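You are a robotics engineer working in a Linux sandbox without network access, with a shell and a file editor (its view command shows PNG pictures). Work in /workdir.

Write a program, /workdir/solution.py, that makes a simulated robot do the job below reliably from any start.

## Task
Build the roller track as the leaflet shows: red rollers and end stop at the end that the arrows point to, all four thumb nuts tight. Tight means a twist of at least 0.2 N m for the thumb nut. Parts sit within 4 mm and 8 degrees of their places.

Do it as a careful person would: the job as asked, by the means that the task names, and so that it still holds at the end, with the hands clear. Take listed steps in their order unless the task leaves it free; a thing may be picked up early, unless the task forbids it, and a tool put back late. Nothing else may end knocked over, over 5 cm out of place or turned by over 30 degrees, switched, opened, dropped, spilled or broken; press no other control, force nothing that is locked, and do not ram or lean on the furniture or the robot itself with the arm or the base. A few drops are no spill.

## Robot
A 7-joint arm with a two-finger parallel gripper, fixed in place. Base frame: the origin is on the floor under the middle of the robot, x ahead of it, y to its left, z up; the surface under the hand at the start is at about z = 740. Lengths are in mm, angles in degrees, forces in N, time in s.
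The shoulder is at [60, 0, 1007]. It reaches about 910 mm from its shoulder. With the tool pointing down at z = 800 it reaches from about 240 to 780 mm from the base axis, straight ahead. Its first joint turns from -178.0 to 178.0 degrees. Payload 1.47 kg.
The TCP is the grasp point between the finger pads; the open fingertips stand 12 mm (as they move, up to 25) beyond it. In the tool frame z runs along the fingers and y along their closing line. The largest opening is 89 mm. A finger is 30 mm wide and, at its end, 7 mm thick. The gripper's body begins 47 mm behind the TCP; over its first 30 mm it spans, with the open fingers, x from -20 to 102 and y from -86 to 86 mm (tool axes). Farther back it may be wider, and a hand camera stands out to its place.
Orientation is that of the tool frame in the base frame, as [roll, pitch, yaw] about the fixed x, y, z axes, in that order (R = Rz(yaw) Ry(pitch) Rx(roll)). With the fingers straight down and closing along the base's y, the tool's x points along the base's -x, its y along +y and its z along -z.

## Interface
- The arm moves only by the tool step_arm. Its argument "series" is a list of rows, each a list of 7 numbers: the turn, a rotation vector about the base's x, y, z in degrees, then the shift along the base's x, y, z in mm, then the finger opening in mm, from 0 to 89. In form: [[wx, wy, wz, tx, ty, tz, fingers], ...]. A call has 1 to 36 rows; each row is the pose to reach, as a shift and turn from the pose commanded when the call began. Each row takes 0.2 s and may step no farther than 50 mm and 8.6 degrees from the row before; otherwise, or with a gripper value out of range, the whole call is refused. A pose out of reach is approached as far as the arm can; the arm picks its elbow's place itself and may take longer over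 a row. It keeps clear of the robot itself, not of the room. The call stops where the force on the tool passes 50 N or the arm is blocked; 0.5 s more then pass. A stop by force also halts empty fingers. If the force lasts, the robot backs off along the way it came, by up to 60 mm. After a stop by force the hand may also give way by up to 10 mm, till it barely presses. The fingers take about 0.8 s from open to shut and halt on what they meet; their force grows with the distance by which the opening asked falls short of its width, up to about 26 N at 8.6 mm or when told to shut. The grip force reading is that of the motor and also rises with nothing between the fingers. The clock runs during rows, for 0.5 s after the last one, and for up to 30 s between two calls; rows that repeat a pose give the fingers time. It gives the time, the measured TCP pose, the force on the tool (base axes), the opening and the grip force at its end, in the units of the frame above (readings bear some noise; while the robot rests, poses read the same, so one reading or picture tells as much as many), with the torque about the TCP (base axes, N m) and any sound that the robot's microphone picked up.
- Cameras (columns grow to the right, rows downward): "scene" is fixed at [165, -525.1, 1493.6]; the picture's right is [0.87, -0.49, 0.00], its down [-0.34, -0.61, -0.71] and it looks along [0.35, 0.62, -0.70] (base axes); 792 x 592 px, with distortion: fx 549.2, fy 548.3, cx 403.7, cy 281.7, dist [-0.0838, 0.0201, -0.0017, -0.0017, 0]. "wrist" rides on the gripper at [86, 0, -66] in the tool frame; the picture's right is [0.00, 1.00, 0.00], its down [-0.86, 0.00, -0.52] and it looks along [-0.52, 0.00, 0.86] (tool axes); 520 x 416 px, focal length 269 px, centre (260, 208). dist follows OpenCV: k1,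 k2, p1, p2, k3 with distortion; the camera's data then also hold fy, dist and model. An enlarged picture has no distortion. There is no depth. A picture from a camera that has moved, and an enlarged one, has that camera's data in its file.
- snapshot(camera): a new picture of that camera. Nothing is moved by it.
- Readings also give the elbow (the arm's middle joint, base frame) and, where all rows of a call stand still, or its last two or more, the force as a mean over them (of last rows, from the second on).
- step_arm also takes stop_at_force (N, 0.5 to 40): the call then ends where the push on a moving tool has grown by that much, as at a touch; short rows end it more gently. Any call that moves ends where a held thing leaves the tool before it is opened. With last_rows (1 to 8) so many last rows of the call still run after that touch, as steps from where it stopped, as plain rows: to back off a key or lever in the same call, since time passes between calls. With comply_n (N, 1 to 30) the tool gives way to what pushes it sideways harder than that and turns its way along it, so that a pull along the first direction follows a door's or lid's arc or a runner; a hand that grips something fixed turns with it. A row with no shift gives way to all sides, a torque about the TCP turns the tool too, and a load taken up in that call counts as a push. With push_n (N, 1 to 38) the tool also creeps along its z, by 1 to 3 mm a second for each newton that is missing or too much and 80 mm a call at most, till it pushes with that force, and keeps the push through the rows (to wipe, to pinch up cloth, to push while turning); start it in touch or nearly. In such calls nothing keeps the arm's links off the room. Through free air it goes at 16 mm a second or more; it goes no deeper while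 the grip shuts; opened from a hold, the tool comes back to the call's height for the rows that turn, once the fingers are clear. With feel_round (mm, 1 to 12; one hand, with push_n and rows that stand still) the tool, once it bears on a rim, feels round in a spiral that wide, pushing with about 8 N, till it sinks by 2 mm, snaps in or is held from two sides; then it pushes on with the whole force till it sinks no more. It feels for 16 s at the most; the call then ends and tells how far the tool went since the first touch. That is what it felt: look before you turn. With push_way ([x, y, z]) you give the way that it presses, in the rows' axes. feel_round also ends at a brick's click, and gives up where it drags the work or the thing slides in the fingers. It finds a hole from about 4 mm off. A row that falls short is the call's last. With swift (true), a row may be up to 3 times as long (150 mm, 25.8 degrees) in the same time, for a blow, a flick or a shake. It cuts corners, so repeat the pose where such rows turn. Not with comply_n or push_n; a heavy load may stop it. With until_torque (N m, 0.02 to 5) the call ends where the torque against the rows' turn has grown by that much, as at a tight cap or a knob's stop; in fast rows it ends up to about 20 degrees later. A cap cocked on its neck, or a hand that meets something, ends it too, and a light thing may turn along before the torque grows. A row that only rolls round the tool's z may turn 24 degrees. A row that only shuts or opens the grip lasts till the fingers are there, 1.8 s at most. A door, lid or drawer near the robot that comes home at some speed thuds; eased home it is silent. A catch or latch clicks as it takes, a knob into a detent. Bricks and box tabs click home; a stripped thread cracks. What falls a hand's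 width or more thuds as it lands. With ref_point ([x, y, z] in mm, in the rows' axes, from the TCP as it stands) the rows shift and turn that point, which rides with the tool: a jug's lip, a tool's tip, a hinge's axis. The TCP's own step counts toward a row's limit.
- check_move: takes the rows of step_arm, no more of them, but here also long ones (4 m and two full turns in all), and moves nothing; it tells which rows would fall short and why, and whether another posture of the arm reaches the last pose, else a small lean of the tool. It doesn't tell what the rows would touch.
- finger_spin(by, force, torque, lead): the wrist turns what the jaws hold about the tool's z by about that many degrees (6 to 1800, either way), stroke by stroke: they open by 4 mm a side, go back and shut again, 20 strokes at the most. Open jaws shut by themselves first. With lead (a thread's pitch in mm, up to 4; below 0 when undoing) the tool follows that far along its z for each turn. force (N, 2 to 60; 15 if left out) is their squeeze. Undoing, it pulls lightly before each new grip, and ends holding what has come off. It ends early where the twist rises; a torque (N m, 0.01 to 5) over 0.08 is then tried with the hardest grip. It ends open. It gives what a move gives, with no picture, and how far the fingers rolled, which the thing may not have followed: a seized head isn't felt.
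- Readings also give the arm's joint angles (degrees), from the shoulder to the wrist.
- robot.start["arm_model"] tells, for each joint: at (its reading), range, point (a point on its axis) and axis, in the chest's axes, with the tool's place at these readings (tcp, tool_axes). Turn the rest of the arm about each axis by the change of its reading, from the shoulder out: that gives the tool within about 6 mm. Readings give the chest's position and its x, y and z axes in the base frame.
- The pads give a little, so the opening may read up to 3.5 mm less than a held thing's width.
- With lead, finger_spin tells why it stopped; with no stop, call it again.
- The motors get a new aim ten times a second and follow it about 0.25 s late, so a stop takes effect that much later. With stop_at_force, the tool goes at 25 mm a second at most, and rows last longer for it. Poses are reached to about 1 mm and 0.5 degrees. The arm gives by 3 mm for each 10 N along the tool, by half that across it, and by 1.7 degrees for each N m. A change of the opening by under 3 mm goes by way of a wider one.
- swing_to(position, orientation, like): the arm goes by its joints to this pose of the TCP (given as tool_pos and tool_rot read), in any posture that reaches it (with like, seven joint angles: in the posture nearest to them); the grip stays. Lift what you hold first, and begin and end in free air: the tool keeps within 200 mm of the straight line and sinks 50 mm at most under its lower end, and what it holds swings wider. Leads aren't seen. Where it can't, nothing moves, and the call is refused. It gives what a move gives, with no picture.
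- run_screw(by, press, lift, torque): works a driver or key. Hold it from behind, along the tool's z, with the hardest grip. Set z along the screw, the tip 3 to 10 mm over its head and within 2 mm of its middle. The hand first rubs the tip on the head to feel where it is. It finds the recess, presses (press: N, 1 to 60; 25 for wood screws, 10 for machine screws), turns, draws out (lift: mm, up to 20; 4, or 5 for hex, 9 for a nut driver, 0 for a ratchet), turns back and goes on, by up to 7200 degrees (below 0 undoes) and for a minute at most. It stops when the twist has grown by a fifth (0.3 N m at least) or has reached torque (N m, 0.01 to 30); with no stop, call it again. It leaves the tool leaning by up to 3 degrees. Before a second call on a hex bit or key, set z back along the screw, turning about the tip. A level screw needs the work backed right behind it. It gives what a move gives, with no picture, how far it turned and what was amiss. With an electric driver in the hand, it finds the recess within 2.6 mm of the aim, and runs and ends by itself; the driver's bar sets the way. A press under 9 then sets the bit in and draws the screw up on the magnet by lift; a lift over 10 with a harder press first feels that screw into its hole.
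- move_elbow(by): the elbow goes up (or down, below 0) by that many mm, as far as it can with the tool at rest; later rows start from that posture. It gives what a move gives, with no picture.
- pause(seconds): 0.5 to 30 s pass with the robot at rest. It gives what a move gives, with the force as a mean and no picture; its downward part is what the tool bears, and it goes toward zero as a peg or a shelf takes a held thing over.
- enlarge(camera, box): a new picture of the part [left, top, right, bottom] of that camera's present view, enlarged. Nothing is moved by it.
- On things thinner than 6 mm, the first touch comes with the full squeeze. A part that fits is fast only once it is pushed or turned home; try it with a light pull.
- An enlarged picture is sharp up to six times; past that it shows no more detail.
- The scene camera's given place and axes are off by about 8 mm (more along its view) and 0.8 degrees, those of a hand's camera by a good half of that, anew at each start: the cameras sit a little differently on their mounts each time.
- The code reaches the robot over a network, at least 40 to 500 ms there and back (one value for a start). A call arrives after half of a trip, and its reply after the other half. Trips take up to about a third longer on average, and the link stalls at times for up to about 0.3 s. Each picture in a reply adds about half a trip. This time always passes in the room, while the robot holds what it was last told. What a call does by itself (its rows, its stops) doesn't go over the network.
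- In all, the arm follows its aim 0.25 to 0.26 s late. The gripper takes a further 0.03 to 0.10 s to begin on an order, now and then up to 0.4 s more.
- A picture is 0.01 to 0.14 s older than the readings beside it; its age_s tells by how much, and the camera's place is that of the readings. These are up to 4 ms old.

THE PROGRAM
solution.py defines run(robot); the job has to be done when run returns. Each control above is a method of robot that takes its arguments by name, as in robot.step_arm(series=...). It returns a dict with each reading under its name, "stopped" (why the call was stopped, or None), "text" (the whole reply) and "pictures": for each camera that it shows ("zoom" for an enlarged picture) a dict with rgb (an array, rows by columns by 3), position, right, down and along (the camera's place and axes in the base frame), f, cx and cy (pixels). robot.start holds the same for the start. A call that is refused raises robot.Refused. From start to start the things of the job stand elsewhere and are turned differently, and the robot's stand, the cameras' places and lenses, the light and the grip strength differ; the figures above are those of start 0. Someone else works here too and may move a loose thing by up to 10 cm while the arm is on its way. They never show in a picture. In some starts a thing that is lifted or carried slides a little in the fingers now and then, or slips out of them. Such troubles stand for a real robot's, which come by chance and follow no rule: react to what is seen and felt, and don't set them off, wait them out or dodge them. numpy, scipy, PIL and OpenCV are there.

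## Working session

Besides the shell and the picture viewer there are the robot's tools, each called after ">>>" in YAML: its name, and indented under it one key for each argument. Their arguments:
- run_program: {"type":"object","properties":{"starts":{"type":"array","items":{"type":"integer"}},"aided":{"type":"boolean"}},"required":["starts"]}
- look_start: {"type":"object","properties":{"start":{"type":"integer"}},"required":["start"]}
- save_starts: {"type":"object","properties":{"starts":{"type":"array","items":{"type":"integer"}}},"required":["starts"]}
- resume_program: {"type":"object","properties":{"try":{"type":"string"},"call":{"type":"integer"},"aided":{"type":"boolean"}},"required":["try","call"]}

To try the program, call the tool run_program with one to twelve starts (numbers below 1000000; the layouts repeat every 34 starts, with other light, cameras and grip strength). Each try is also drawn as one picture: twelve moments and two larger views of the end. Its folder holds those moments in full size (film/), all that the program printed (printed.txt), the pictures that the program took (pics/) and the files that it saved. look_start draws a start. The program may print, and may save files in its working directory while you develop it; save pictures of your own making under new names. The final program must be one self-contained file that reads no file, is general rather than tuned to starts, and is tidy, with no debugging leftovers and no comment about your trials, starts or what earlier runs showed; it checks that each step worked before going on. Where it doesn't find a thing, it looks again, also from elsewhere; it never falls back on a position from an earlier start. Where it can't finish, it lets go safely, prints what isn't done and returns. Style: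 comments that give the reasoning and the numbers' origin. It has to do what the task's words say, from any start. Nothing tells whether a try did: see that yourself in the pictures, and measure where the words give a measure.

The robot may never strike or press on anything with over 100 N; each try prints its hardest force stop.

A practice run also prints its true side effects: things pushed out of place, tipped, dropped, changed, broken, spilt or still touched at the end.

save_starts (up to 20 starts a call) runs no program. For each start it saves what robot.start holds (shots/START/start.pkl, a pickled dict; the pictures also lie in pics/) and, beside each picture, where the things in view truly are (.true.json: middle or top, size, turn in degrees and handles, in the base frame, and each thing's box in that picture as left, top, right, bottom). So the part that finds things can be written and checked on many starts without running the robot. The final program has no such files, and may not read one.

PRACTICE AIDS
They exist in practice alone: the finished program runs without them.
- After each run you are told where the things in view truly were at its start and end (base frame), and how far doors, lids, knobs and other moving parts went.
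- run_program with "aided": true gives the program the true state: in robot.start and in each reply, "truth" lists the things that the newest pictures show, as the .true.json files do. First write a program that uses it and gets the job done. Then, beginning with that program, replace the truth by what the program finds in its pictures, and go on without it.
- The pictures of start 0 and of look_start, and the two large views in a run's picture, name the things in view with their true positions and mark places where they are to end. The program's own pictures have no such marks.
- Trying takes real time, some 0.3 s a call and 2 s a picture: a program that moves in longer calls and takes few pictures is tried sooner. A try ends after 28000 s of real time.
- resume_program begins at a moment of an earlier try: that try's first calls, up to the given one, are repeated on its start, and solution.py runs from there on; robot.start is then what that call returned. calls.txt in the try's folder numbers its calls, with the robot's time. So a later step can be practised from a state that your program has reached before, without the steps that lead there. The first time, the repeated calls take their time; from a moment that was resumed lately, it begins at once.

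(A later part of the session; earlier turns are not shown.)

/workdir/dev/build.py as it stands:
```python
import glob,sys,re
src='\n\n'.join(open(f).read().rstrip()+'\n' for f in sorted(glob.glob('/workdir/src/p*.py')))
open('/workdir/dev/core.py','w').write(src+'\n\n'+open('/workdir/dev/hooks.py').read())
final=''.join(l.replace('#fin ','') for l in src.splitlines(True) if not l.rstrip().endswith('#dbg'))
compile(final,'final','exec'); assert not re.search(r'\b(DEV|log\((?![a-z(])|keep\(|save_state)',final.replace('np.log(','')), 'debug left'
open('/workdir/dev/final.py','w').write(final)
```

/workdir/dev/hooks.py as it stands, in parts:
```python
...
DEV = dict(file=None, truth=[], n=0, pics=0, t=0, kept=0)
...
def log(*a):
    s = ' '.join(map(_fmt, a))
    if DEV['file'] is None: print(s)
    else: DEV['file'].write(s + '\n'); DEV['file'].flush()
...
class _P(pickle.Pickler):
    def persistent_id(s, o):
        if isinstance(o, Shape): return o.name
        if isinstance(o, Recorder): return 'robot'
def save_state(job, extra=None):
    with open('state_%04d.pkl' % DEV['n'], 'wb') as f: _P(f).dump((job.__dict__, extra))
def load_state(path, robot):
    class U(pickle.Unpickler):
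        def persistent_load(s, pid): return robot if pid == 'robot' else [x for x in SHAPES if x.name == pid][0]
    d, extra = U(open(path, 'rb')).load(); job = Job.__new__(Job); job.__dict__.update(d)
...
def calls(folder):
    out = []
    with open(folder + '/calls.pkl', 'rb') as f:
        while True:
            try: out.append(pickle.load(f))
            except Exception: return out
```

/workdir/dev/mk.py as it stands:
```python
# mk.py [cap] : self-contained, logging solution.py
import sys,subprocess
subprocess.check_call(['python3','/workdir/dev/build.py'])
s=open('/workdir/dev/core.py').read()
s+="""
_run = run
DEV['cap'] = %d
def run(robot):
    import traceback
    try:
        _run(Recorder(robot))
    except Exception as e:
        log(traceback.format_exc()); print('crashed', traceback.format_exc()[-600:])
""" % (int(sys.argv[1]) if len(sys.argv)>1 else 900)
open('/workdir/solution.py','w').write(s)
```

>>> run_program:
  starts: [102,103,104,105,106,107,108,109,110,111,112,113]

```text
start 102: the program ran to its end; ended at 36 s after 21 calls; force stops 0; side effects: none; picture: runs/024_start102/film.png
truly, at the start (base frame, mm): track base middle [612.0, 96.0, 772.0], turned -87.0 degrees; notched rail middle [565.0, 324.0, 755.0], turned 2.0 degrees; guide bar middle [589.0, 420.0, 753.0], turned -1.0 degrees; notched rail middle [550.0, 369.0, 755.0], turned 0.0 degrees; guide bar middle [551.0, 488.0, 753.0], turned -1.0 degrees; plain roller middle [424.0, -263.0, 759.0], turned 15.0 degrees; plain roller middle [465.0, -252.0, 759.0], turned 15.0 degrees; plain roller middle [546.0, -231.0, 759.0], turned 15.0 degrees; plain roller middle [587.0, -220.0, 759.0], turned 15.0 degrees; plain roller middle [668.0, -199.0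, 759.0], turned 15.0 degrees; plain roller middle [708.0, -188.0, 759.0], turned 15.0 degrees; brake roller middle [505.0, -242.0, 759.0], turned 15.0 degrees; brake roller middle [627.0, -210.0, 759.0], turned 15.0 degrees; end stop middle [385.0, -31.0, 750.0], turned -176.0 degrees; sensor bridge middle [458.0, -55.0, 765.0], turned 29.0 degrees; tray sensor middle [497.0, 264.0, 755.0], turned -83.0 degrees
truly, at the end (base frame, mm): track base middle [612.0, 96.0, 772.0], turned -87.0 degrees; notched rail middle [565.0, 324.0, 755.0], turned 2.0 degrees; guide bar middle [589.0, 420.0, 753.0], turned -1.0 degrees; notched rail middle [550.0, 369.0, 755.0], turned 0.0 degrees; guide bar middle [551.0, 488.0, 753.0], turned -1.0 degrees; plain roller middle [424.0, -263.0, 759.0], turned 15.0 degrees; plain roller middle [465.0, -252.0, 759.0], turned 15.0 degrees; plain roller middle [546.0, -231.0, 759.0], turned 15.0 degrees; plain roller middle [587.0, -220.0, 759.0], turned 15.0 degrees; plain roller middle [668.0, -199.0, 759.0], turned 15.0 degrees; plain roller middle [708.0, -188.0, 759.0], turned 15.0 degrees; brake roller middle [505.0, -242.0, 759.0], turned 15.0 degrees; brake roller middle [627.0, -210.0, 759.0], turned 15.0 degrees; end stop middle [385.0, -31.0, 750.0], turned -176.0 degrees; sensor bridge middle [458.0, -55.0, 765.0], turned 29.0 degrees; tray sensor middle [497.0, 264.0, 755.0], turned -83.0 degrees
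crashed y", line 1718, in mount
    log("=====", len(self.mounted), part.shape.name, DEV["n"], "tilt", tilt_of(part.pose), place[:3, 3]); save_state(self)  #dbg
                                                                                                          ~~~~~~~~~~^^^^^^
  File "solution.py", line 1849, in save_state
    with open('state_%04d.pkl' % DEV['n'], 'wb') as f: _P(f).dump((job.__dict__, extra))
                                                       ~~~~~~~~~~^^^^^^^^^^^^^^^^^^^^^^^
_pickle.PicklingError: Can't pickle <class '<run_path>.Arm'>: import of module '<run_path>' failed

start 103: the program ran to its end; ended at 33 s after 21 calls; force stops 0; side effects: none; picture: runs/024_start103/film.png
truly, at the start (base frame, mm): track base middle [708.0, -7.0, 772.0], turned -97.0 degrees; notched rail middle [669.0, 208.0, 755.0], turned -4.0 degrees; guide bar middle [615.0, 316.0, 753.0], turned 1.0 degrees; notched rail middle [637.0, 263.0, 755.0], turned -2.0 degrees; guide bar middle [638.0, 372.0, 753.0], turned 3.0 degrees; plain roller middle [499.0, -313.0, 759.0], turned 6.0 degrees; plain roller middle [541.0, -309.0, 759.0], turned 6.0 degrees; plain roller middle [625.0, -301.0, 759.0], turned 6.0 degrees; plain roller middle [667.0, -297.0, 759.0], turned 6.0 degrees; plain roller middle [750.0, -289.0, 759.0], turned 6.0 degrees; plain roller middle [792.0, -284.0, 759.0], turned 6.0 degrees; brake roller middle [583.0, -305.0, 759.0], turned 6.0 degrees; brake roller middle [708.0, -293.0, 759.0], turned 6.0 degrees; end stop middle [514.0, -140.0, 750.0], turned -165.0 degrees; sensor bridge middle [578.0, -99.0, 765.0], turned 0.0 degrees; tray sensor middle [491.0, 28.0, 755.0], turned -138.0 degrees
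truly, at the end (base frame, mm): track base middle [708.0, -7.0, 772.0], turned -97.0 degrees; notched rail middle [669.0, 208.0, 755.0], turned -4.0 degrees; guide bar middle [615.0, 316.0, 753.0], turned 1.0 degrees; notched rail middle [637.0, 263.0, 755.0], turned -2.0 degrees; guide bar middle [638.0, 372.0, 753.0], turned 3.0 degrees; plain roller middle [499.0, -313.0, 759.0], turned 6.0 degrees; plain roller middle [541.0, -309.0, 759.0], turned 6.0 degrees; plain roller middle [625.0, -301.0, 759.0], turned 6.0 degrees; plain roller middle [667.0, -297.0, 759.0], turned 6.0 degrees; plain roller middle [750.0, -289.0, 759.0], turned 6.0 degrees; plain roller middle [792.0, -284.0, 759.0], turned 6.0 degrees; brake roller middle [583.0, -305.0, 759.0], turned 6.0 degrees; brake roller middle [708.0, -293.0, 759.0], turned 6.0 degrees; end stop middle [514.0, -140.0, 750.0], turned -165.0 degrees; sensor bridge middle [578.0, -99.0, 765.0], turned 0.0 degrees; tray sensor middle [491.0, 28.0, 755.0], turned -138.0 degrees
crashed y", line 1718, in mount
    log("=====", len(self.mounted), part.shape.name, DEV["n"], "tilt", tilt_of(part.pose), place[:3, 3]); save_state(self)  #dbg
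                                                                                                          ~~~~~~~~~~^^^^^^
  File "solution.py", line 1849, in save_state
    with open('state_%04d.pkl' % DEV['n'], 'wb') as f: _P(f).dump((job.__dict__, extra))
                                                       ~~~~~~~~~~^^^^^^^^^^^^^^^^^^^^^^^
_pickle.PicklingError: Can't pickle <class '<run_path>.Arm'>: import of module '<run_path>' failed

start 104: the program ran to its end; ended at 38 s after 21 calls; force stops 0; side effects: none; picture: runs/024_start104/film.png
truly, at the start (base frame, mm): track base middle [676.0, 18.0, 772.0], turned -89.0 degrees; notched rail middle [582.0, 235.0, 755.0], turned -2.0 degrees; guide bar middle [600.0, 368.0, 753.0], turned 0.0 degrees; notched rail middle [662.0, 306.0, 755.0], turned 8.0 degrees; guide bar middle [647.0, 427.0, 753.0], turned 4.0 degrees; plain roller middle [459.0, -227.0, 759.0], turned -11.0 degrees; plain roller middle [500.0, -235.0, 759.0], turned -11.0 degrees; plain roller middle [582.0, -252.0, 759.0], turned -11.0 degrees; plain roller middle [623.0, -260.0, 759.0], turned -11.0 degrees; plain roller middle [706.0, -276.0, 759.0], turned -11.0 degrees; plain roller middle [747.0, -285.0, 759.0], turned -11.0 degrees; brake roller middle [541.0, -243.0, 759.0], turned -11.0 degrees; brake roller middle [664.0, -268.0, 759.0], turned -11.0 degrees; end stop middle [435.0, -39.0, 750.0], turned -10.0 degrees; sensor bridge middle [533.0, -77.0, 765.0], turned 28.0 degrees; tray sensor middle [493.0, 8.0, 755.0], turned -89.0 degrees
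truly, at the end (base frame, mm): track base middle [676.0, 18.0, 772.0], turned -89.0 degrees; notched rail middle [582.0, 235.0, 755.0], turned -2.0 degrees; guide bar middle [600.0, 368.0, 753.0], turned 0.0 degrees; notched rail middle [662.0, 306.0, 755.0], turned 8.0 degrees; guide bar middle [647.0, 427.0, 753.0], turned 4.0 degrees; plain roller middle [459.0, -227.0, 759.0], turned -11.0 degrees; plain roller middle [500.0, -235.0, 759.0], turned -11.0 degrees; plain roller middle [582.0, -252.0, 759.0], turned -11.0 degrees; plain roller middle [623.0, -260.0, 759.0], turned -11.0 degrees; plain roller middle [706.0, -276.0, 759.0], turned -11.0 degrees; plain roller middle [747.0, -285.0, 759.0], turned -11.0 degrees; brake roller middle [541.0, -243.0, 759.0], turned -11.0 degrees; brake roller middle [664.0, -268.0, 759.0], turned -11.0 degrees; end stop middle [435.0, -39.0, 750.0], turned -10.0 degrees; sensor bridge middle [533.0, -77.0, 765.0], turned 28.0 degrees; tray sensor middle [493.0, 8.0, 755.0], turned -89.0 degrees
crashed y", line 1718, in mount
    log("=====", len(self.mounted), part.shape.name, DEV["n"], "tilt", tilt_of(part.pose), place[:3, 3]); save_state(self)  #dbg
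                                                                                                          ~~~~~~~~~~^^^^^^
  File "solution.py", line 1849, in save_state
    with open('state_%04d.pkl' % DEV['n'], 'wb') as f: _P(f).dump((job.__dict__, extra))
                                                       ~~~~~~~~~~^^^^^^^^^^^^^^^^^^^^^^^
_pickle.PicklingError: Can't pickle <class '<run_path>.Arm'>: import of module '<run_path>' failed

start 105: the program ran to its end; ended at 26 s after 21 calls; force stops 0; side effects: none; picture: runs/024_start105/film.png
truly, at the start (base frame, mm): track base middle [649.0, 136.0, 772.0], turned 100.0 degrees; notched rail middle [397.0, 323.0, 755.0], turned -90.0 degrees; guide bar middle [588.0, 422.0, 753.0], turned -4.0 degrees; notched rail middle [624.0, 359.0, 755.0], turned -4.0 degrees; guide bar middle [640.0, 505.0, 753.0], turned -1.0 degrees; plain roller middle [463.0, -204.0, 759.0], turned 9.0 degrees; plain roller middle [504.0, -197.0, 759.0], turned 9.0 degrees; plain roller middle [587.0, -183.0, 759.0], turned 9.0 degrees; plain roller middle [628.0, -177.0, 759.0], turned 9.0 degrees; plain roller middle [711.0, -163.0, 759.0], turned 9.0 degrees; plain roller middle [753.0, -157.0, 759.0], turned 9.0 degrees; brake roller middle [546.0, -190.0, 759.0], turned 9.0 degrees; brake roller middle [670.0, -170.0, 759.0], turned 9.0 degrees; end stop middle [433.0, 17.0, 750.0], turned 175.0 degrees; sensor bridge middle [482.0, 16.0, 765.0], turned -1.0 degrees; tray sensor middle [489.0, 115.0, 755.0], turned -147.0 degrees
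truly, at the end (base frame, mm): track base middle [649.0, 136.0, 772.0], turned 100.0 degrees; notched rail middle [397.0, 323.0, 755.0], turned -90.0 degrees; guide bar middle [588.0, 422.0, 753.0], turned -4.0 degrees; notched rail middle [624.0, 359.0, 755.0], turned -4.0 degrees; guide bar middle [640.0, 505.0, 753.0], turned -1.0 degrees; plain roller middle [463.0, -204.0, 759.0], turned 9.0 degrees; plain roller middle [504.0, -197.0, 759.0], turned 9.0 degrees; plain roller middle [587.0, -183.0, 759.0], turned 9.0 degrees; plain roller middle [628.0, -177.0, 759.0], turned 9.0 degrees; plain roller middle [711.0, -163.0, 759.0], turned 9.0 degrees; plain roller middle [753.0, -157.0, 759.0], turned 9.0 degrees; brake roller middle [546.0, -190.0, 759.0], turned 9.0 degrees; brake roller middle [670.0, -170.0, 759.0], turned 9.0 degrees; end stop middle [433.0, 17.0, 750.0], turned 175.0 degrees; sensor bridge middle [482.0, 16.0, 765.0], turned -1.0 degrees; tray sensor middle [489.0, 115.0, 755.0], turned -147.0 degrees
crashed y", line 1718, in mount
    log("=====", len(self.mounted), part.shape.name, DEV["n"], "tilt", tilt_of(part.pose), place[:3, 3]); save_state(self)  #dbg
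                                                                                                          ~~~~~~~~~~^^^^^^
  File "solution.py", line 1849, in save_state
    with open('state_%04d.pkl' % DEV['n'], 'wb') as f: _P(f).dump((job.__dict__, extra))
                                                       ~~~~~~~~~~^^^^^^^^^^^^^^^^^^^^^^^
_pickle.PicklingError: Can't pickle <class '<run_path>.Arm'>: import of module '<run_path>' failed

start 106: the program ran to its end; ended at 33 s after 21 calls; force stops 0; side effects: none; picture: runs/024_start106/film.png
truly, at the start (base frame, mm): track base middle [674.0, -41.0, 772.0], turned -87.0 degrees; notched rail middle [591.0, 177.0, 755.0], turned 0.0 degrees; guide bar middle [603.0, 260.0, 753.0], turned -3.0 degrees; notched rail middle [681.0, 214.0, 755.0], turned 0.0 degrees; guide bar middle [606.0, 332.0, 753.0], turned -2.0 degrees; plain roller middle [448.0, -396.0, 759.0], turned 15.0 degrees; plain roller middle [488.0, -385.0, 759.0], turned 15.0 degrees; plain roller middle [569.0, -363.0, 759.0], turned 15.0 degrees; plain roller middle [610.0, -352.0, 759.0], turned 15.0 degrees; plain roller middle [691.0, -330.0, 759.0], turned 15.0 degrees; plain roller middle [732.0, -319.0, 759.0], turned 15.0 degrees; brake roller middle [529.0, -374.0, 759.0], turned 15.0 degrees; brake roller middle [650.0, -341.0, 759.0], turned 15.0 degrees; end stop middle [427.0, -94.0, 750.0], turned -8.0 degrees; sensor bridge middle [515.0, -186.0, 765.0], turned 22.0 degrees; tray sensor middle [533.0, 135.0, 755.0], turned 23.0 degrees
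truly, at the end (base frame, mm): track base middle [674.0, -41.0, 772.0], turned -87.0 degrees; notched rail middle [591.0, 177.0, 755.0], turned 0.0 degrees; guide bar middle [603.0, 260.0, 753.0], turned -3.0 degrees; notched rail middle [681.0, 214.0, 755.0], turned 0.0 degrees; guide bar middle [606.0, 332.0, 753.0], turned -2.0 degrees; plain roller middle [448.0, -396.0, 759.0], turned 15.0 degrees; plain roller middle [488.0, -385.0, 759.0], turned 15.0 degrees; plain roller middle [569.0, -363.0, 759.0], turned 15.0 degrees; plain roller middle [610.0, -352.0, 759.0], turned 15.0 degrees; plain roller middle [691.0, -330.0, 759.0], turned 15.0 degrees; plain roller middle [732.0, -319.0, 759.0], turned 15.0 degrees; brake roller middle [529.0, -374.0, 759.0], turned 15.0 degrees; brake roller middle [650.0, -341.0, 759.0], turned 15.0 degrees; end stop middle [427.0, -94.0, 750.0], turned -8.0 degrees; sensor bridge middle [515.0, -186.0, 765.0], turned 22.0 degrees; tray sensor middle [533.0, 135.0, 755.0], turned 23.0 degrees
crashed y", line 1718, in mount
    log("=====", len(self.mounted), part.shape.name, DEV["n"], "tilt", tilt_of(part.pose), place[:3, 3]); save_state(self)  #dbg
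                                                                                                          ~~~~~~~~~~^^^^^^
  File "solution.py", line 1849, in save_state
    with open('state_%04d.pkl' % DEV['n'], 'wb') as f: _P(f).dump((job.__dict__, extra))
                                                       ~~~~~~~~~~^^^^^^^^^^^^^^^^^^^^^^^
_pickle.PicklingError: Can't pickle <class '<run_path>.Arm'>: import of module '<run_path>' failed

start 107: the program ran to its end; ended at 28 s after 21 calls; force stops 0; side effects: none; picture: runs/024_start107/film.png
truly, at the start (base frame, mm): track base middle [611.0, -66.0, 772.0], turned -88.0 degrees; notched rail middle [550.0, 170.0, 755.0], turned 0.0 degrees; guide bar middle [550.0, 268.0, 753.0], turned 0.0 degrees; notched rail middle [608.0, 220.0, 755.0], turned -5.0 degrees; guide bar middle [561.0, 341.0, 753.0], turned -169.0 degrees; plain roller middle [433.0, -408.0, 759.0], turned 9.0 degrees; plain roller middle [475.0, -402.0, 759.0], turned 9.0 degrees; plain roller middle [558.0, -389.0, 759.0], turned 9.0 degrees; plain roller middle [599.0, -382.0, 759.0], turned 9.0 degrees; plain roller middle [682.0, -369.0, 759.0], turned 9.0 degrees; plain roller middle [723.0, -363.0, 759.0], turned 9.0 degrees; brake roller middle [516.0, -395.0, 759.0], turned 9.0 degrees; brake roller middle [641.0, -376.0, 759.0], turned 9.0 degrees; end stop middle [392.0, -210.0, 750.0], turned 36.0 degrees; sensor bridge middle [493.0, -95.0, 765.0], turned -2.0 degrees; tray sensor middle [424.0, -75.0, 755.0], turned -114.0 degrees
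truly, at the end (base frame, mm): track base middle [611.0, -66.0, 772.0], turned -88.0 degrees; notched rail middle [550.0, 170.0, 755.0], turned 0.0 degrees; guide bar middle [550.0, 268.0, 753.0], turned 0.0 degrees; notched rail middle [608.0, 220.0, 755.0], turned -5.0 degrees; guide bar middle [561.0, 341.0, 753.0], turned -169.0 degrees; plain roller middle [433.0, -408.0, 759.0], turned 9.0 degrees; plain roller middle [475.0, -402.0, 759.0], turned 9.0 degrees; plain roller middle [558.0, -389.0, 759.0], turned 9.0 degrees; plain roller middle [599.0, -382.0, 759.0], turned 9.0 degrees; plain roller middle [682.0, -369.0, 759.0], turned 9.0 degrees; plain roller middle [723.0, -363.0, 759.0], turned 9.0 degrees; brake roller middle [516.0, -395.0, 759.0], turned 9.0 degrees; brake roller middle [641.0, -376.0, 759.0], turned 9.0 degrees; end stop middle [392.0, -210.0, 750.0], turned 36.0 degrees; sensor bridge middle [493.0, -95.0, 765.0], turned -2.0 degrees; tray sensor middle [424.0, -75.0, 755.0], turned -114.0 degrees
crashed y", line 1718, in mount
    log("=====", len(self.mounted), part.shape.name, DEV["n"], "tilt", tilt_of(part.pose), place[:3, 3]); save_state(self)  #dbg
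                                                                                                          ~~~~~~~~~~^^^^^^
  File "solution.py", line 1849, in save_state
    with open('state_%04d.pkl' % DEV['n'], 'wb') as f: _P(f).dump((job.__dict__, extra))
                                                       ~~~~~~~~~~^^^^^^^^^^^^^^^^^^^^^^^
_pickle.PicklingError: Can't pickle <class '<run_path>.Arm'>: import of module '<run_path>' failed

start 108: the program ran to its end; ended at 27 s after 21 calls; force stops 0; side effects: none; picture: runs/024_start108/film.png
truly, at the start (base frame, mm): track base middle [602.0, -65.0, 772.0], turned -95.0 degrees; notched rail middle [536.0, 158.0, 755.0], turned -3.0 degrees; guide bar middle [506.0, 362.0, 753.0], turned 1.0 degrees; notched rail middle [576.0, 223.0, 755.0], turned -3.0 degrees; guide bar middle [628.0, 292.0, 753.0], turned -176.0 degrees; plain roller middle [444.0, -367.0, 759.0], turned 7.0 degrees; plain roller middle [485.0, -362.0, 759.0], turned 7.0 degrees; plain roller middle [569.0, -352.0, 759.0], turned 7.0 degrees; plain roller middle [610.0, -347.0, 759.0], turned 7.0 degrees; plain roller middle [694.0, -337.0, 759.0], turned 7.0 degrees; plain roller middle [736.0, -332.0, 759.0], turned 7.0 degrees; brake roller middle [527.0, -357.0, 759.0], turned 7.0 degrees; brake roller middle [652.0, -342.0, 759.0], turned 7.0 degrees; end stop middle [446.0, -198.0, 750.0], turned -42.0 degrees; sensor bridge middle [470.0, -64.0, 765.0], turned 3.0 degrees; tray sensor middle [378.0, -24.0, 755.0], turned 47.0 degrees
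truly, at the end (base frame, mm): track base middle [602.0, -65.0, 772.0], turned -95.0 degrees; notched rail middle [536.0, 158.0, 755.0], turned -3.0 degrees; guide bar middle [506.0, 362.0, 753.0], turned 1.0 degrees; notched rail middle [576.0, 223.0, 755.0], turned -3.0 degrees; guide bar middle [628.0, 292.0, 753.0], turned -176.0 degrees; plain roller middle [444.0, -367.0, 759.0], turned 7.0 degrees; plain roller middle [485.0, -362.0, 759.0], turned 7.0 degrees; plain roller middle [569.0, -352.0, 759.0], turned 7.0 degrees; plain roller middle [610.0, -347.0, 759.0], turned 7.0 degrees; plain roller middle [694.0, -337.0, 759.0], turned 7.0 degrees; plain roller middle [736.0, -332.0, 759.0], turned 7.0 degrees; brake roller middle [527.0, -357.0, 759.0], turned 7.0 degrees; brake roller middle [652.0, -342.0, 759.0], turned 7.0 degrees; end stop middle [446.0, -198.0, 750.0], turned -42.0 degrees; sensor bridge middle [470.0, -64.0, 765.0], turned 3.0 degrees; tray sensor middle [378.0, -24.0, 755.0], turned 47.0 degrees
crashed y", line 1718, in mount
    log("=====", len(self.mounted), part.shape.name, DEV["n"], "tilt", tilt_of(part.pose), place[:3, 3]); save_state(self)  #dbg
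                                                                                                          ~~~~~~~~~~^^^^^^
  File "solution.py", line 1849, in save_state
    with open('state_%04d.pkl' % DEV['n'], 'wb') as f: _P(f).dump((job.__dict__, extra))
                                                       ~~~~~~~~~~^^^^^^^^^^^^^^^^^^^^^^^
_pickle.PicklingError: Can't pickle <class '<run_path>.Arm'>: import of module '<run_path>' failed

start 109: the program ran to its end; ended at 28 s after 21 calls; force stops 0; side effects: none; picture: runs/024_start109/film.png
truly, at the start (base frame, mm): track base middle [573.0, -24.0, 772.0], turned -92.0 degrees; notched rail middle [513.0, 216.0, 755.0], turned 0.0 degrees; guide bar middle [597.0, 318.0, 753.0], turned -2.0 degrees; notched rail middle [534.0, 261.0, 755.0], turned 0.0 degrees; guide bar middle [625.0, 370.0, 753.0], turned -4.0 degrees; plain roller middle [428.0, -332.0, 759.0], turned 8.0 degrees; plain roller middle [470.0, -326.0, 759.0], turned 8.0 degrees; plain roller middle [553.0, -315.0, 759.0], turned 8.0 degrees; plain roller middle [594.0, -309.0, 759.0], turned 8.0 degrees; plain roller middle [677.0, -297.0, 759.0], turned 8.0 degrees; plain roller middle [719.0, -291.0, 759.0], turned 8.0 degrees; brake roller middle [511.0, -321.0, 759.0], turned 8.0 degrees; brake roller middle [636.0, -303.0, 759.0], turned 8.0 degrees; end stop middle [443.0, -12.0, 750.0], turned 10.0 degrees; sensor bridge middle [453.0, -147.0, 765.0], turned 7.0 degrees; tray sensor middle [380.0, -119.0, 755.0], turned 70.0 degrees
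truly, at the end (base frame, mm): track base middle [573.0, -24.0, 772.0], turned -92.0 degrees; notched rail middle [513.0, 216.0, 755.0], turned 0.0 degrees; guide bar middle [597.0, 318.0, 753.0], turned -2.0 degrees; notched rail middle [534.0, 261.0, 755.0], turned 0.0 degrees; guide bar middle [625.0, 370.0, 753.0], turned -4.0 degrees; plain roller middle [428.0, -332.0, 759.0], turned 8.0 degrees; plain roller middle [470.0, -326.0, 759.0], turned 8.0 degrees; plain roller middle [553.0, -315.0, 759.0], turned 8.0 degrees; plain roller middle [594.0, -309.0, 759.0], turned 8.0 degrees; plain roller middle [677.0, -297.0, 759.0], turned 8.0 degrees; plain roller middle [719.0, -291.0, 759.0], turned 8.0 degrees; brake roller middle [511.0, -321.0, 759.0], turned 8.0 degrees; brake roller middle [636.0, -303.0, 759.0], turned 8.0 degrees; end stop middle [443.0, -12.0, 750.0], turned 10.0 degrees; sensor bridge middle [453.0, -147.0, 765.0], turned 7.0 degrees; tray sensor middle [380.0, -119.0, 755.0], turned 70.0 degrees
crashed y", line 1718, in mount
    log("=====", len(self.mounted), part.shape.name, DEV["n"], "tilt", tilt_of(part.pose), place[:3, 3]); save_state(self)  #dbg
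                                                                                                          ~~~~~~~~~~^^^^^^
  File "solution.py", line 1849, in save_state
    with open('state_%04d.pkl' % DEV['n'], 'wb') as f: _P(f).dump((job.__dict__, extra))
                                                       ~~~~~~~~~~^^^^^^^^^^^^^^^^^^^^^^^
_pickle.PicklingError: Can't pickle <class '<run_path>.Arm'>: import of module '<run_path>' failed

start 110: the program ran to its end; ended at 34 s after 21 calls; force stops 0; side effects: none; picture: runs/024_start110/film.png
truly, at the start (base frame, mm): track base middle [610.0, 106.0, 772.0], turned -83.0 degrees; notched rail middle [550.0, 320.0, 755.0], turned 0.0 degrees; guide bar middle [552.0, 420.0, 753.0], turned -1.0 degrees; notched rail middle [587.0, 366.0, 755.0], turned -5.0 degrees; guide bar middle [632.0, 472.0, 753.0], turned 4.0 degrees; plain roller middle [441.0, -195.0, 759.0], turned -14.0 degrees; plain roller middle [482.0, -206.0, 759.0], turned -14.0 degrees; plain roller middle [564.0, -226.0, 759.0], turned -14.0 degrees; plain roller middle [604.0, -236.0, 759.0], turned -14.0 degrees; plain roller middle [686.0, -256.0, 759.0], turned -14.0 degrees; plain roller middle [727.0, -267.0, 759.0], turned -14.0 degrees; brake roller middle [523.0, -216.0, 759.0], turned -14.0 degrees; brake roller middle [645.0, -246.0, 759.0], turned -14.0 degrees; end stop middle [360.0, 89.0, 750.0], turned 167.0 degrees; sensor bridge middle [460.0, -37.0, 765.0], turned -10.0 degrees; tray sensor middle [381.0, -79.0, 755.0], turned -90.0 degrees
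truly, at the end (base frame, mm): track base middle [610.0, 106.0, 772.0], turned -83.0 degrees; notched rail middle [550.0, 320.0, 755.0], turned 0.0 degrees; guide bar middle [552.0, 420.0, 753.0], turned -1.0 degrees; notched rail middle [587.0, 366.0, 755.0], turned -5.0 degrees; guide bar middle [632.0, 472.0, 753.0], turned 4.0 degrees; plain roller middle [441.0, -195.0, 759.0], turned -14.0 degrees; plain roller middle [482.0, -206.0, 759.0], turned -14.0 degrees; plain roller middle [564.0, -226.0, 759.0], turned -14.0 degrees; plain roller middle [604.0, -236.0, 759.0], turned -14.0 degrees; plain roller middle [686.0, -256.0, 759.0], turned -14.0 degrees; plain roller middle [727.0, -267.0, 759.0], turned -14.0 degrees; brake roller middle [523.0, -216.0, 759.0], turned -14.0 degrees; brake roller middle [645.0, -246.0, 759.0], turned -14.0 degrees; end stop middle [360.0, 89.0, 750.0], turned 167.0 degrees; sensor bridge middle [460.0, -37.0, 765.0], turned -10.0 degrees; tray sensor middle [381.0, -79.0, 755.0], turned -90.0 degrees
crashed y", line 1718, in mount
    log("=====", len(self.mounted), part.shape.name, DEV["n"], "tilt", tilt_of(part.pose), place[:3, 3]); save_state(self)  #dbg
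                                                                                                          ~~~~~~~~~~^^^^^^
  File "solution.py", line 1849, in save_state
    with open('state_%04d.pkl' % DEV['n'], 'wb') as f: _P(f).dump((job.__dict__, extra))
                                                       ~~~~~~~~~~^^^^^^^^^^^^^^^^^^^^^^^
_pickle.PicklingError: Can't pickle <class '<run_path>.Arm'>: import of module '<run_path>' failed

start 111: the program ran to its end; ended at 26 s after 21 calls; force stops 0; side effects: none; picture: runs/024_start111/film.png
truly, at the start (base frame, mm): track base middle [522.0, -113.0, 772.0], turned -91.0 degrees; notched rail middle [500.0, 120.0, 755.0], turned 0.0 degrees; guide bar middle [472.0, 230.0, 753.0], turned 0.0 degrees; notched rail middle [520.0, 172.0, 755.0], turned -4.0 degrees; guide bar middle [492.0, 288.0, 753.0], turned 171.0 degrees; plain roller middle [386.0, -453.0, 759.0], turned 11.0 degrees; plain roller middle [428.0, -444.0, 759.0], turned 11.0 degrees; plain roller middle [510.0, -428.0, 759.0], turned 11.0 degrees; plain roller middle [551.0, -420.0, 759.0], turned 11.0 degrees; plain roller middle [634.0, -404.0, 759.0], turned 11.0 degrees; plain roller middle [675.0, -395.0, 759.0], turned 11.0 degrees; brake roller middle [469.0, -436.0, 759.0], turned 11.0 degrees; brake roller middle [592.0, -412.0, 759.0], turned 11.0 degrees; end stop middle [330.0, -205.0, 750.0], turned -6.0 degrees; sensor bridge middle [390.0, -244.0, 765.0], turned 6.0 degrees; tray sensor middle [650.0, -184.0, 755.0], turned -176.0 degrees
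truly, at the end (base frame, mm): track base middle [522.0, -113.0, 772.0], turned -91.0 degrees; notched rail middle [500.0, 120.0, 755.0], turned 0.0 degrees; guide bar middle [472.0, 230.0, 753.0], turned 0.0 degrees; notched rail middle [520.0, 172.0, 755.0], turned -4.0 degrees; guide bar middle [492.0, 288.0, 753.0], turned 171.0 degrees; plain roller middle [386.0, -453.0, 759.0], turned 11.0 degrees; plain roller middle [428.0, -444.0, 759.0], turned 11.0 degrees; plain roller middle [510.0, -428.0, 759.0], turned 11.0 degrees; plain roller middle [551.0, -420.0, 759.0], turned 11.0 degrees; plain roller middle [634.0, -404.0, 759.0], turned 11.0 degrees; plain roller middle [675.0, -395.0, 759.0], turned 11.0 degrees; brake roller middle [469.0, -436.0, 759.0], turned 11.0 degrees; brake roller middle [592.0, -412.0, 759.0], turned 11.0 degrees; end stop middle [330.0, -205.0, 750.0], turned -6.0 degrees; sensor bridge middle [390.0, -244.0, 765.0], turned 6.0 degrees; tray sensor middle [650.0, -184.0, 755.0], turned -176.0 degrees
crashed y", line 1718, in mount
    log("=====", len(self.mounted), part.shape.name, DEV["n"], "tilt", tilt_of(part.pose), place[:3, 3]); save_state(self)  #dbg
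                                                                                                          ~~~~~~~~~~^^^^^^
  File "solution.py", line 1849, in save_state
    with open('state_%04d.pkl' % DEV['n'], 'wb') as f: _P(f).dump((job.__dict__, extra))
                                                       ~~~~~~~~~~^^^^^^^^^^^^^^^^^^^^^^^
_pickle.PicklingError: Can't pickle <class '<run_path>.Arm'>: import of module '<run_path>' failed

start 112: the program ran to its end; ended at 37 s after 21 calls; force stops 0; side effects: none; picture: runs/024_start112/film.png
truly, at the start (base frame, mm): track base middle [650.0, -50.0, 772.0], turned -90.0 degrees; notched rail middle [600.0, 170.0, 755.0], turned 0.0 degrees; guide bar middle [657.0, 260.0, 753.0], turned -3.0 degrees; notched rail middle [597.0, 215.0, 755.0], turned -1.0 degrees; guide bar middle [581.0, 321.0, 753.0], turned -7.0 degrees; plain roller middle [454.0, -308.0, 759.0], turned 1.0 degrees; plain roller middle [496.0, -307.0, 759.0], turned 1.0 degrees; plain roller middle [580.0, -306.0, 759.0], turned 1.0 degrees; plain roller middle [622.0, -305.0, 759.0], turned 1.0 degrees; plain roller middle [706.0, -304.0, 759.0], turned 1.0 degrees; plain roller middle [748.0, -303.0, 759.0], turned 1.0 degrees; brake roller middle [538.0, -307.0, 759.0], turned 1.0 degrees; brake roller middle [664.0, -305.0, 759.0], turned 1.0 degrees; end stop middle [419.0, -152.0, 750.0], turned -1.0 degrees; sensor bridge middle [516.0, -149.0, 765.0], turned -32.0 degrees; tray sensor middle [763.0, -16.0, 755.0], turned 58.0 degrees
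truly, at the end (base frame, mm): track base middle [650.0, -50.0, 772.0], turned -90.0 degrees; notched rail middle [600.0, 170.0, 755.0], turned 0.0 degrees; guide bar middle [657.0, 260.0, 753.0], turned -3.0 degrees; notched rail middle [597.0, 215.0, 755.0], turned -1.0 degrees; guide bar middle [581.0, 321.0, 753.0], turned -7.0 degrees; plain roller middle [454.0, -308.0, 759.0], turned 1.0 degrees; plain roller middle [496.0, -307.0, 759.0], turned 1.0 degrees; plain roller middle [580.0, -306.0, 759.0], turned 1.0 degrees; plain roller middle [622.0, -305.0, 759.0], turned 1.0 degrees; plain roller middle [706.0, -304.0, 759.0], turned 1.0 degrees; plain roller middle [748.0, -303.0, 759.0], turned 1.0 degrees; brake roller middle [538.0, -307.0, 759.0], turned 1.0 degrees; brake roller middle [664.0, -305.0, 759.0], turned 1.0 degrees; end stop middle [419.0, -152.0, 750.0], turned -1.0 degrees; sensor bridge middle [516.0, -149.0, 765.0], turned -32.0 degrees; tray sensor middle [763.0, -16.0, 755.0], turned 58.0 degrees
crashed y", line 1718, in mount
    log("=====", len(self.mounted), part.shape.name, DEV["n"], "tilt", tilt_of(part.pose), place[:3, 3]); save_state(self)  #dbg
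                                                                                                          ~~~~~~~~~~^^^^^^
  File "solution.py", line 1849, in save_state
    with open('state_%04d.pkl' % DEV['n'], 'wb') as f: _P(f).dump((job.__dict__, extra))
                                                       ~~~~~~~~~~^^^^^^^^^^^^^^^^^^^^^^^
_pickle.PicklingError: Can't pickle <class '<run_path>.Arm'>: import of module '<run_path>' failed

start 113: the program ran to its end; ended at 26 s after 21 calls; force stops 0; side effects: none; picture: runs/024_start113/film.png
truly, at the start (base frame, mm): track base middle [714.0, -42.0, 772.0], turned -94.0 degrees; notched rail middle [646.0, 170.0, 755.0], turned 3.0 degrees; guide bar middle [684.0, 272.0, 753.0], turned -174.0 degrees; notched rail middle [663.0, 214.0, 755.0], turned 0.0 degrees; guide bar middle [633.0, 362.0, 753.0], turned 2.0 degrees; plain roller middle [514.0, -375.0, 759.0], turned 0.0 degrees; plain roller middle [556.0, -375.0, 759.0], turned 0.0 degrees; plain roller middle [640.0, -374.0, 759.0], turned 0.0 degrees; plain roller middle [682.0, -374.0, 759.0], turned 0.0 degrees; plain roller middle [766.0, -373.0, 759.0], turned 0.0 degrees; plain roller middle [808.0, -373.0, 759.0], turned 0.0 degrees; brake roller middle [598.0, -374.0, 759.0], turned 0.0 degrees; brake roller middle [724.0, -374.0, 759.0], turned 0.0 degrees; end stop middle [486.0, -184.0, 750.0], turned 2.0 degrees; sensor bridge middle [550.0, -161.0, 765.0], turned 167.0 degrees; tray sensor middle [560.0, 21.0, 755.0], turned 91.0 degrees
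truly, at the end (base frame, mm): track base middle [714.0, -42.0, 772.0], turned -94.0 degrees; notched rail middle [646.0, 170.0, 755.0], turned 3.0 degrees; guide bar middle [684.0, 272.0, 753.0], turned -174.0 degrees; notched rail middle [663.0, 214.0, 755.0], turned 0.0 degrees; guide bar middle [633.0, 362.0, 753.0], turned 2.0 degrees; plain roller middle [514.0, -375.0, 759.0], turned 0.0 degrees; plain roller middle [556.0, -375.0, 759.0], turned 0.0 degrees; plain roller middle [640.0, -374.0, 759.0], turned 0.0 degrees; plain roller middle [682.0, -374.0, 759.0], turned 0.0 degrees; plain roller middle [766.0, -373.0, 759.0], turned 0.0 degrees; plain roller middle [808.0, -373.0, 759.0], turned 0.0 degrees; brake roller middle [598.0, -374.0, 759.0], turned 0.0 degrees; brake roller middle [724.0, -374.0, 759.0], turned 0.0 degrees; end stop middle [486.0, -184.0, 750.0], turned 2.0 degrees; sensor bridge middle [550.0, -161.0, 765.0], turned 167.0 degrees; tray sensor middle [560.0, 21.0, 755.0], turned 91.0 degrees
crashed y", line 1718, in mount
    log("=====", len(self.mounted), part.shape.name, DEV["n"], "tilt", tilt_of(part.pose), place[:3, 3]); save_state(self)  #dbg
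                                                                                                          ~~~~~~~~~~^^^^^^
  File "solution.py", line 1849, in save_state
    with open('state_%04d.pkl' % DEV['n'], 'wb') as f: _P(f).dump((job.__dict__, extra))
                                                       ~~~~~~~~~~^^^^^^^^^^^^^^^^^^^^^^^
_pickle.PicklingError: Can't pickle <class '<run_path>.Arm'>: import of module '<run_path>' failed
```

```bash
cd /workdir; python3 - <<'E'
p='dev/hooks.py'; s=open(p).read()
s=s.replace("        if isinstance(o, Recorder): return 'robot'\n","        if isinstance(o, Recorder): return 'robot'\n        if isinstance(o, type) and globals().get(o.__name__) is o and o.__module__ == __name__: return 'class ' + o.__name__\n")
s=s.replace("def persistent_load(s, pid): return robot if pid == 'robot' else","def persistent_load(s, pid): return robot if pid == 'robot' else globals()[pid[6:]] if pid.startswith('class ') else")
s=s.replace("""    with open('state_%04d.pkl' % DEV['n'], 'wb') as f: _P(f).dump((job.__dict__, extra))""","""    if DEV.get('nosave'): return
    try:
        with open('state_%04d.pkl' % DEV['n'], 'wb') as f: _P(f).dump((job.__dict__, extra))
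    except Exception as e: log('no state saved', e)""")
open(p,'w').write(s)
open('dev/replay.py','w').write('''# replay.py FILE RUN : runs FILE against the recorded replies of RUN until they run out or differ
import sys,runpy,pickle,os,tempfile
g=runpy.run_path(sys.argv[1]); c=[]
with open('/workdir/runs/%s/calls.pkl'%sys.argv[2],'rb') as f:
    while True:
        try: c.append(pickle.load(f))
        except Exception: break
class R:
    start=c[0][2]; i=0
    class Refused(Exception): pass
    def __getattr__(s,name):
        def call(**k):
            R.i+=1
            if R.i>=len(c) or c[R.i][0]!=name: print('replay ends at',R.i,'of',len(c),name); os.system('tail -5 dev.log; ls'); os._exit(0)
            return c[R.i][2]
        return call
os.chdir(tempfile.mkdtemp()); g['run'](R())
''')
E
python3 dev/mk.py 900; python3 dev/replay.py /workdir/solution.py 024_start102 2>&1 | cut -c1-200; rm -rf runs/024_start1{03,04,05,06,07,08,09,10,11,12,13}/pics
```

```text
  cand thumb nut [ 491.46 -444.04  740.03] 0.26 0.89 [nan nan nan nan]
stock [('thumb nut', [nan, nan]), ('thumb nut', [nan, nan]), ('notched rail', [nan, nan]), ('tray sensor', [nan, nan]), ('guide bar', [nan, nan]), ('thumb nut', [nan, nan]), ('thumb nut', [nan, nan]),
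===== 0 notched rail 21 tilt 0.00 [-230.41  -38.26   -0.29]
grasp 0.34 30 [-0.   -0.   34.13] [ -0.  -0. 180.]
travel 80 0 [563.9 323.8 832.3] -177.94
calls.pkl
dev.log
fit
state_0021.pkl
```

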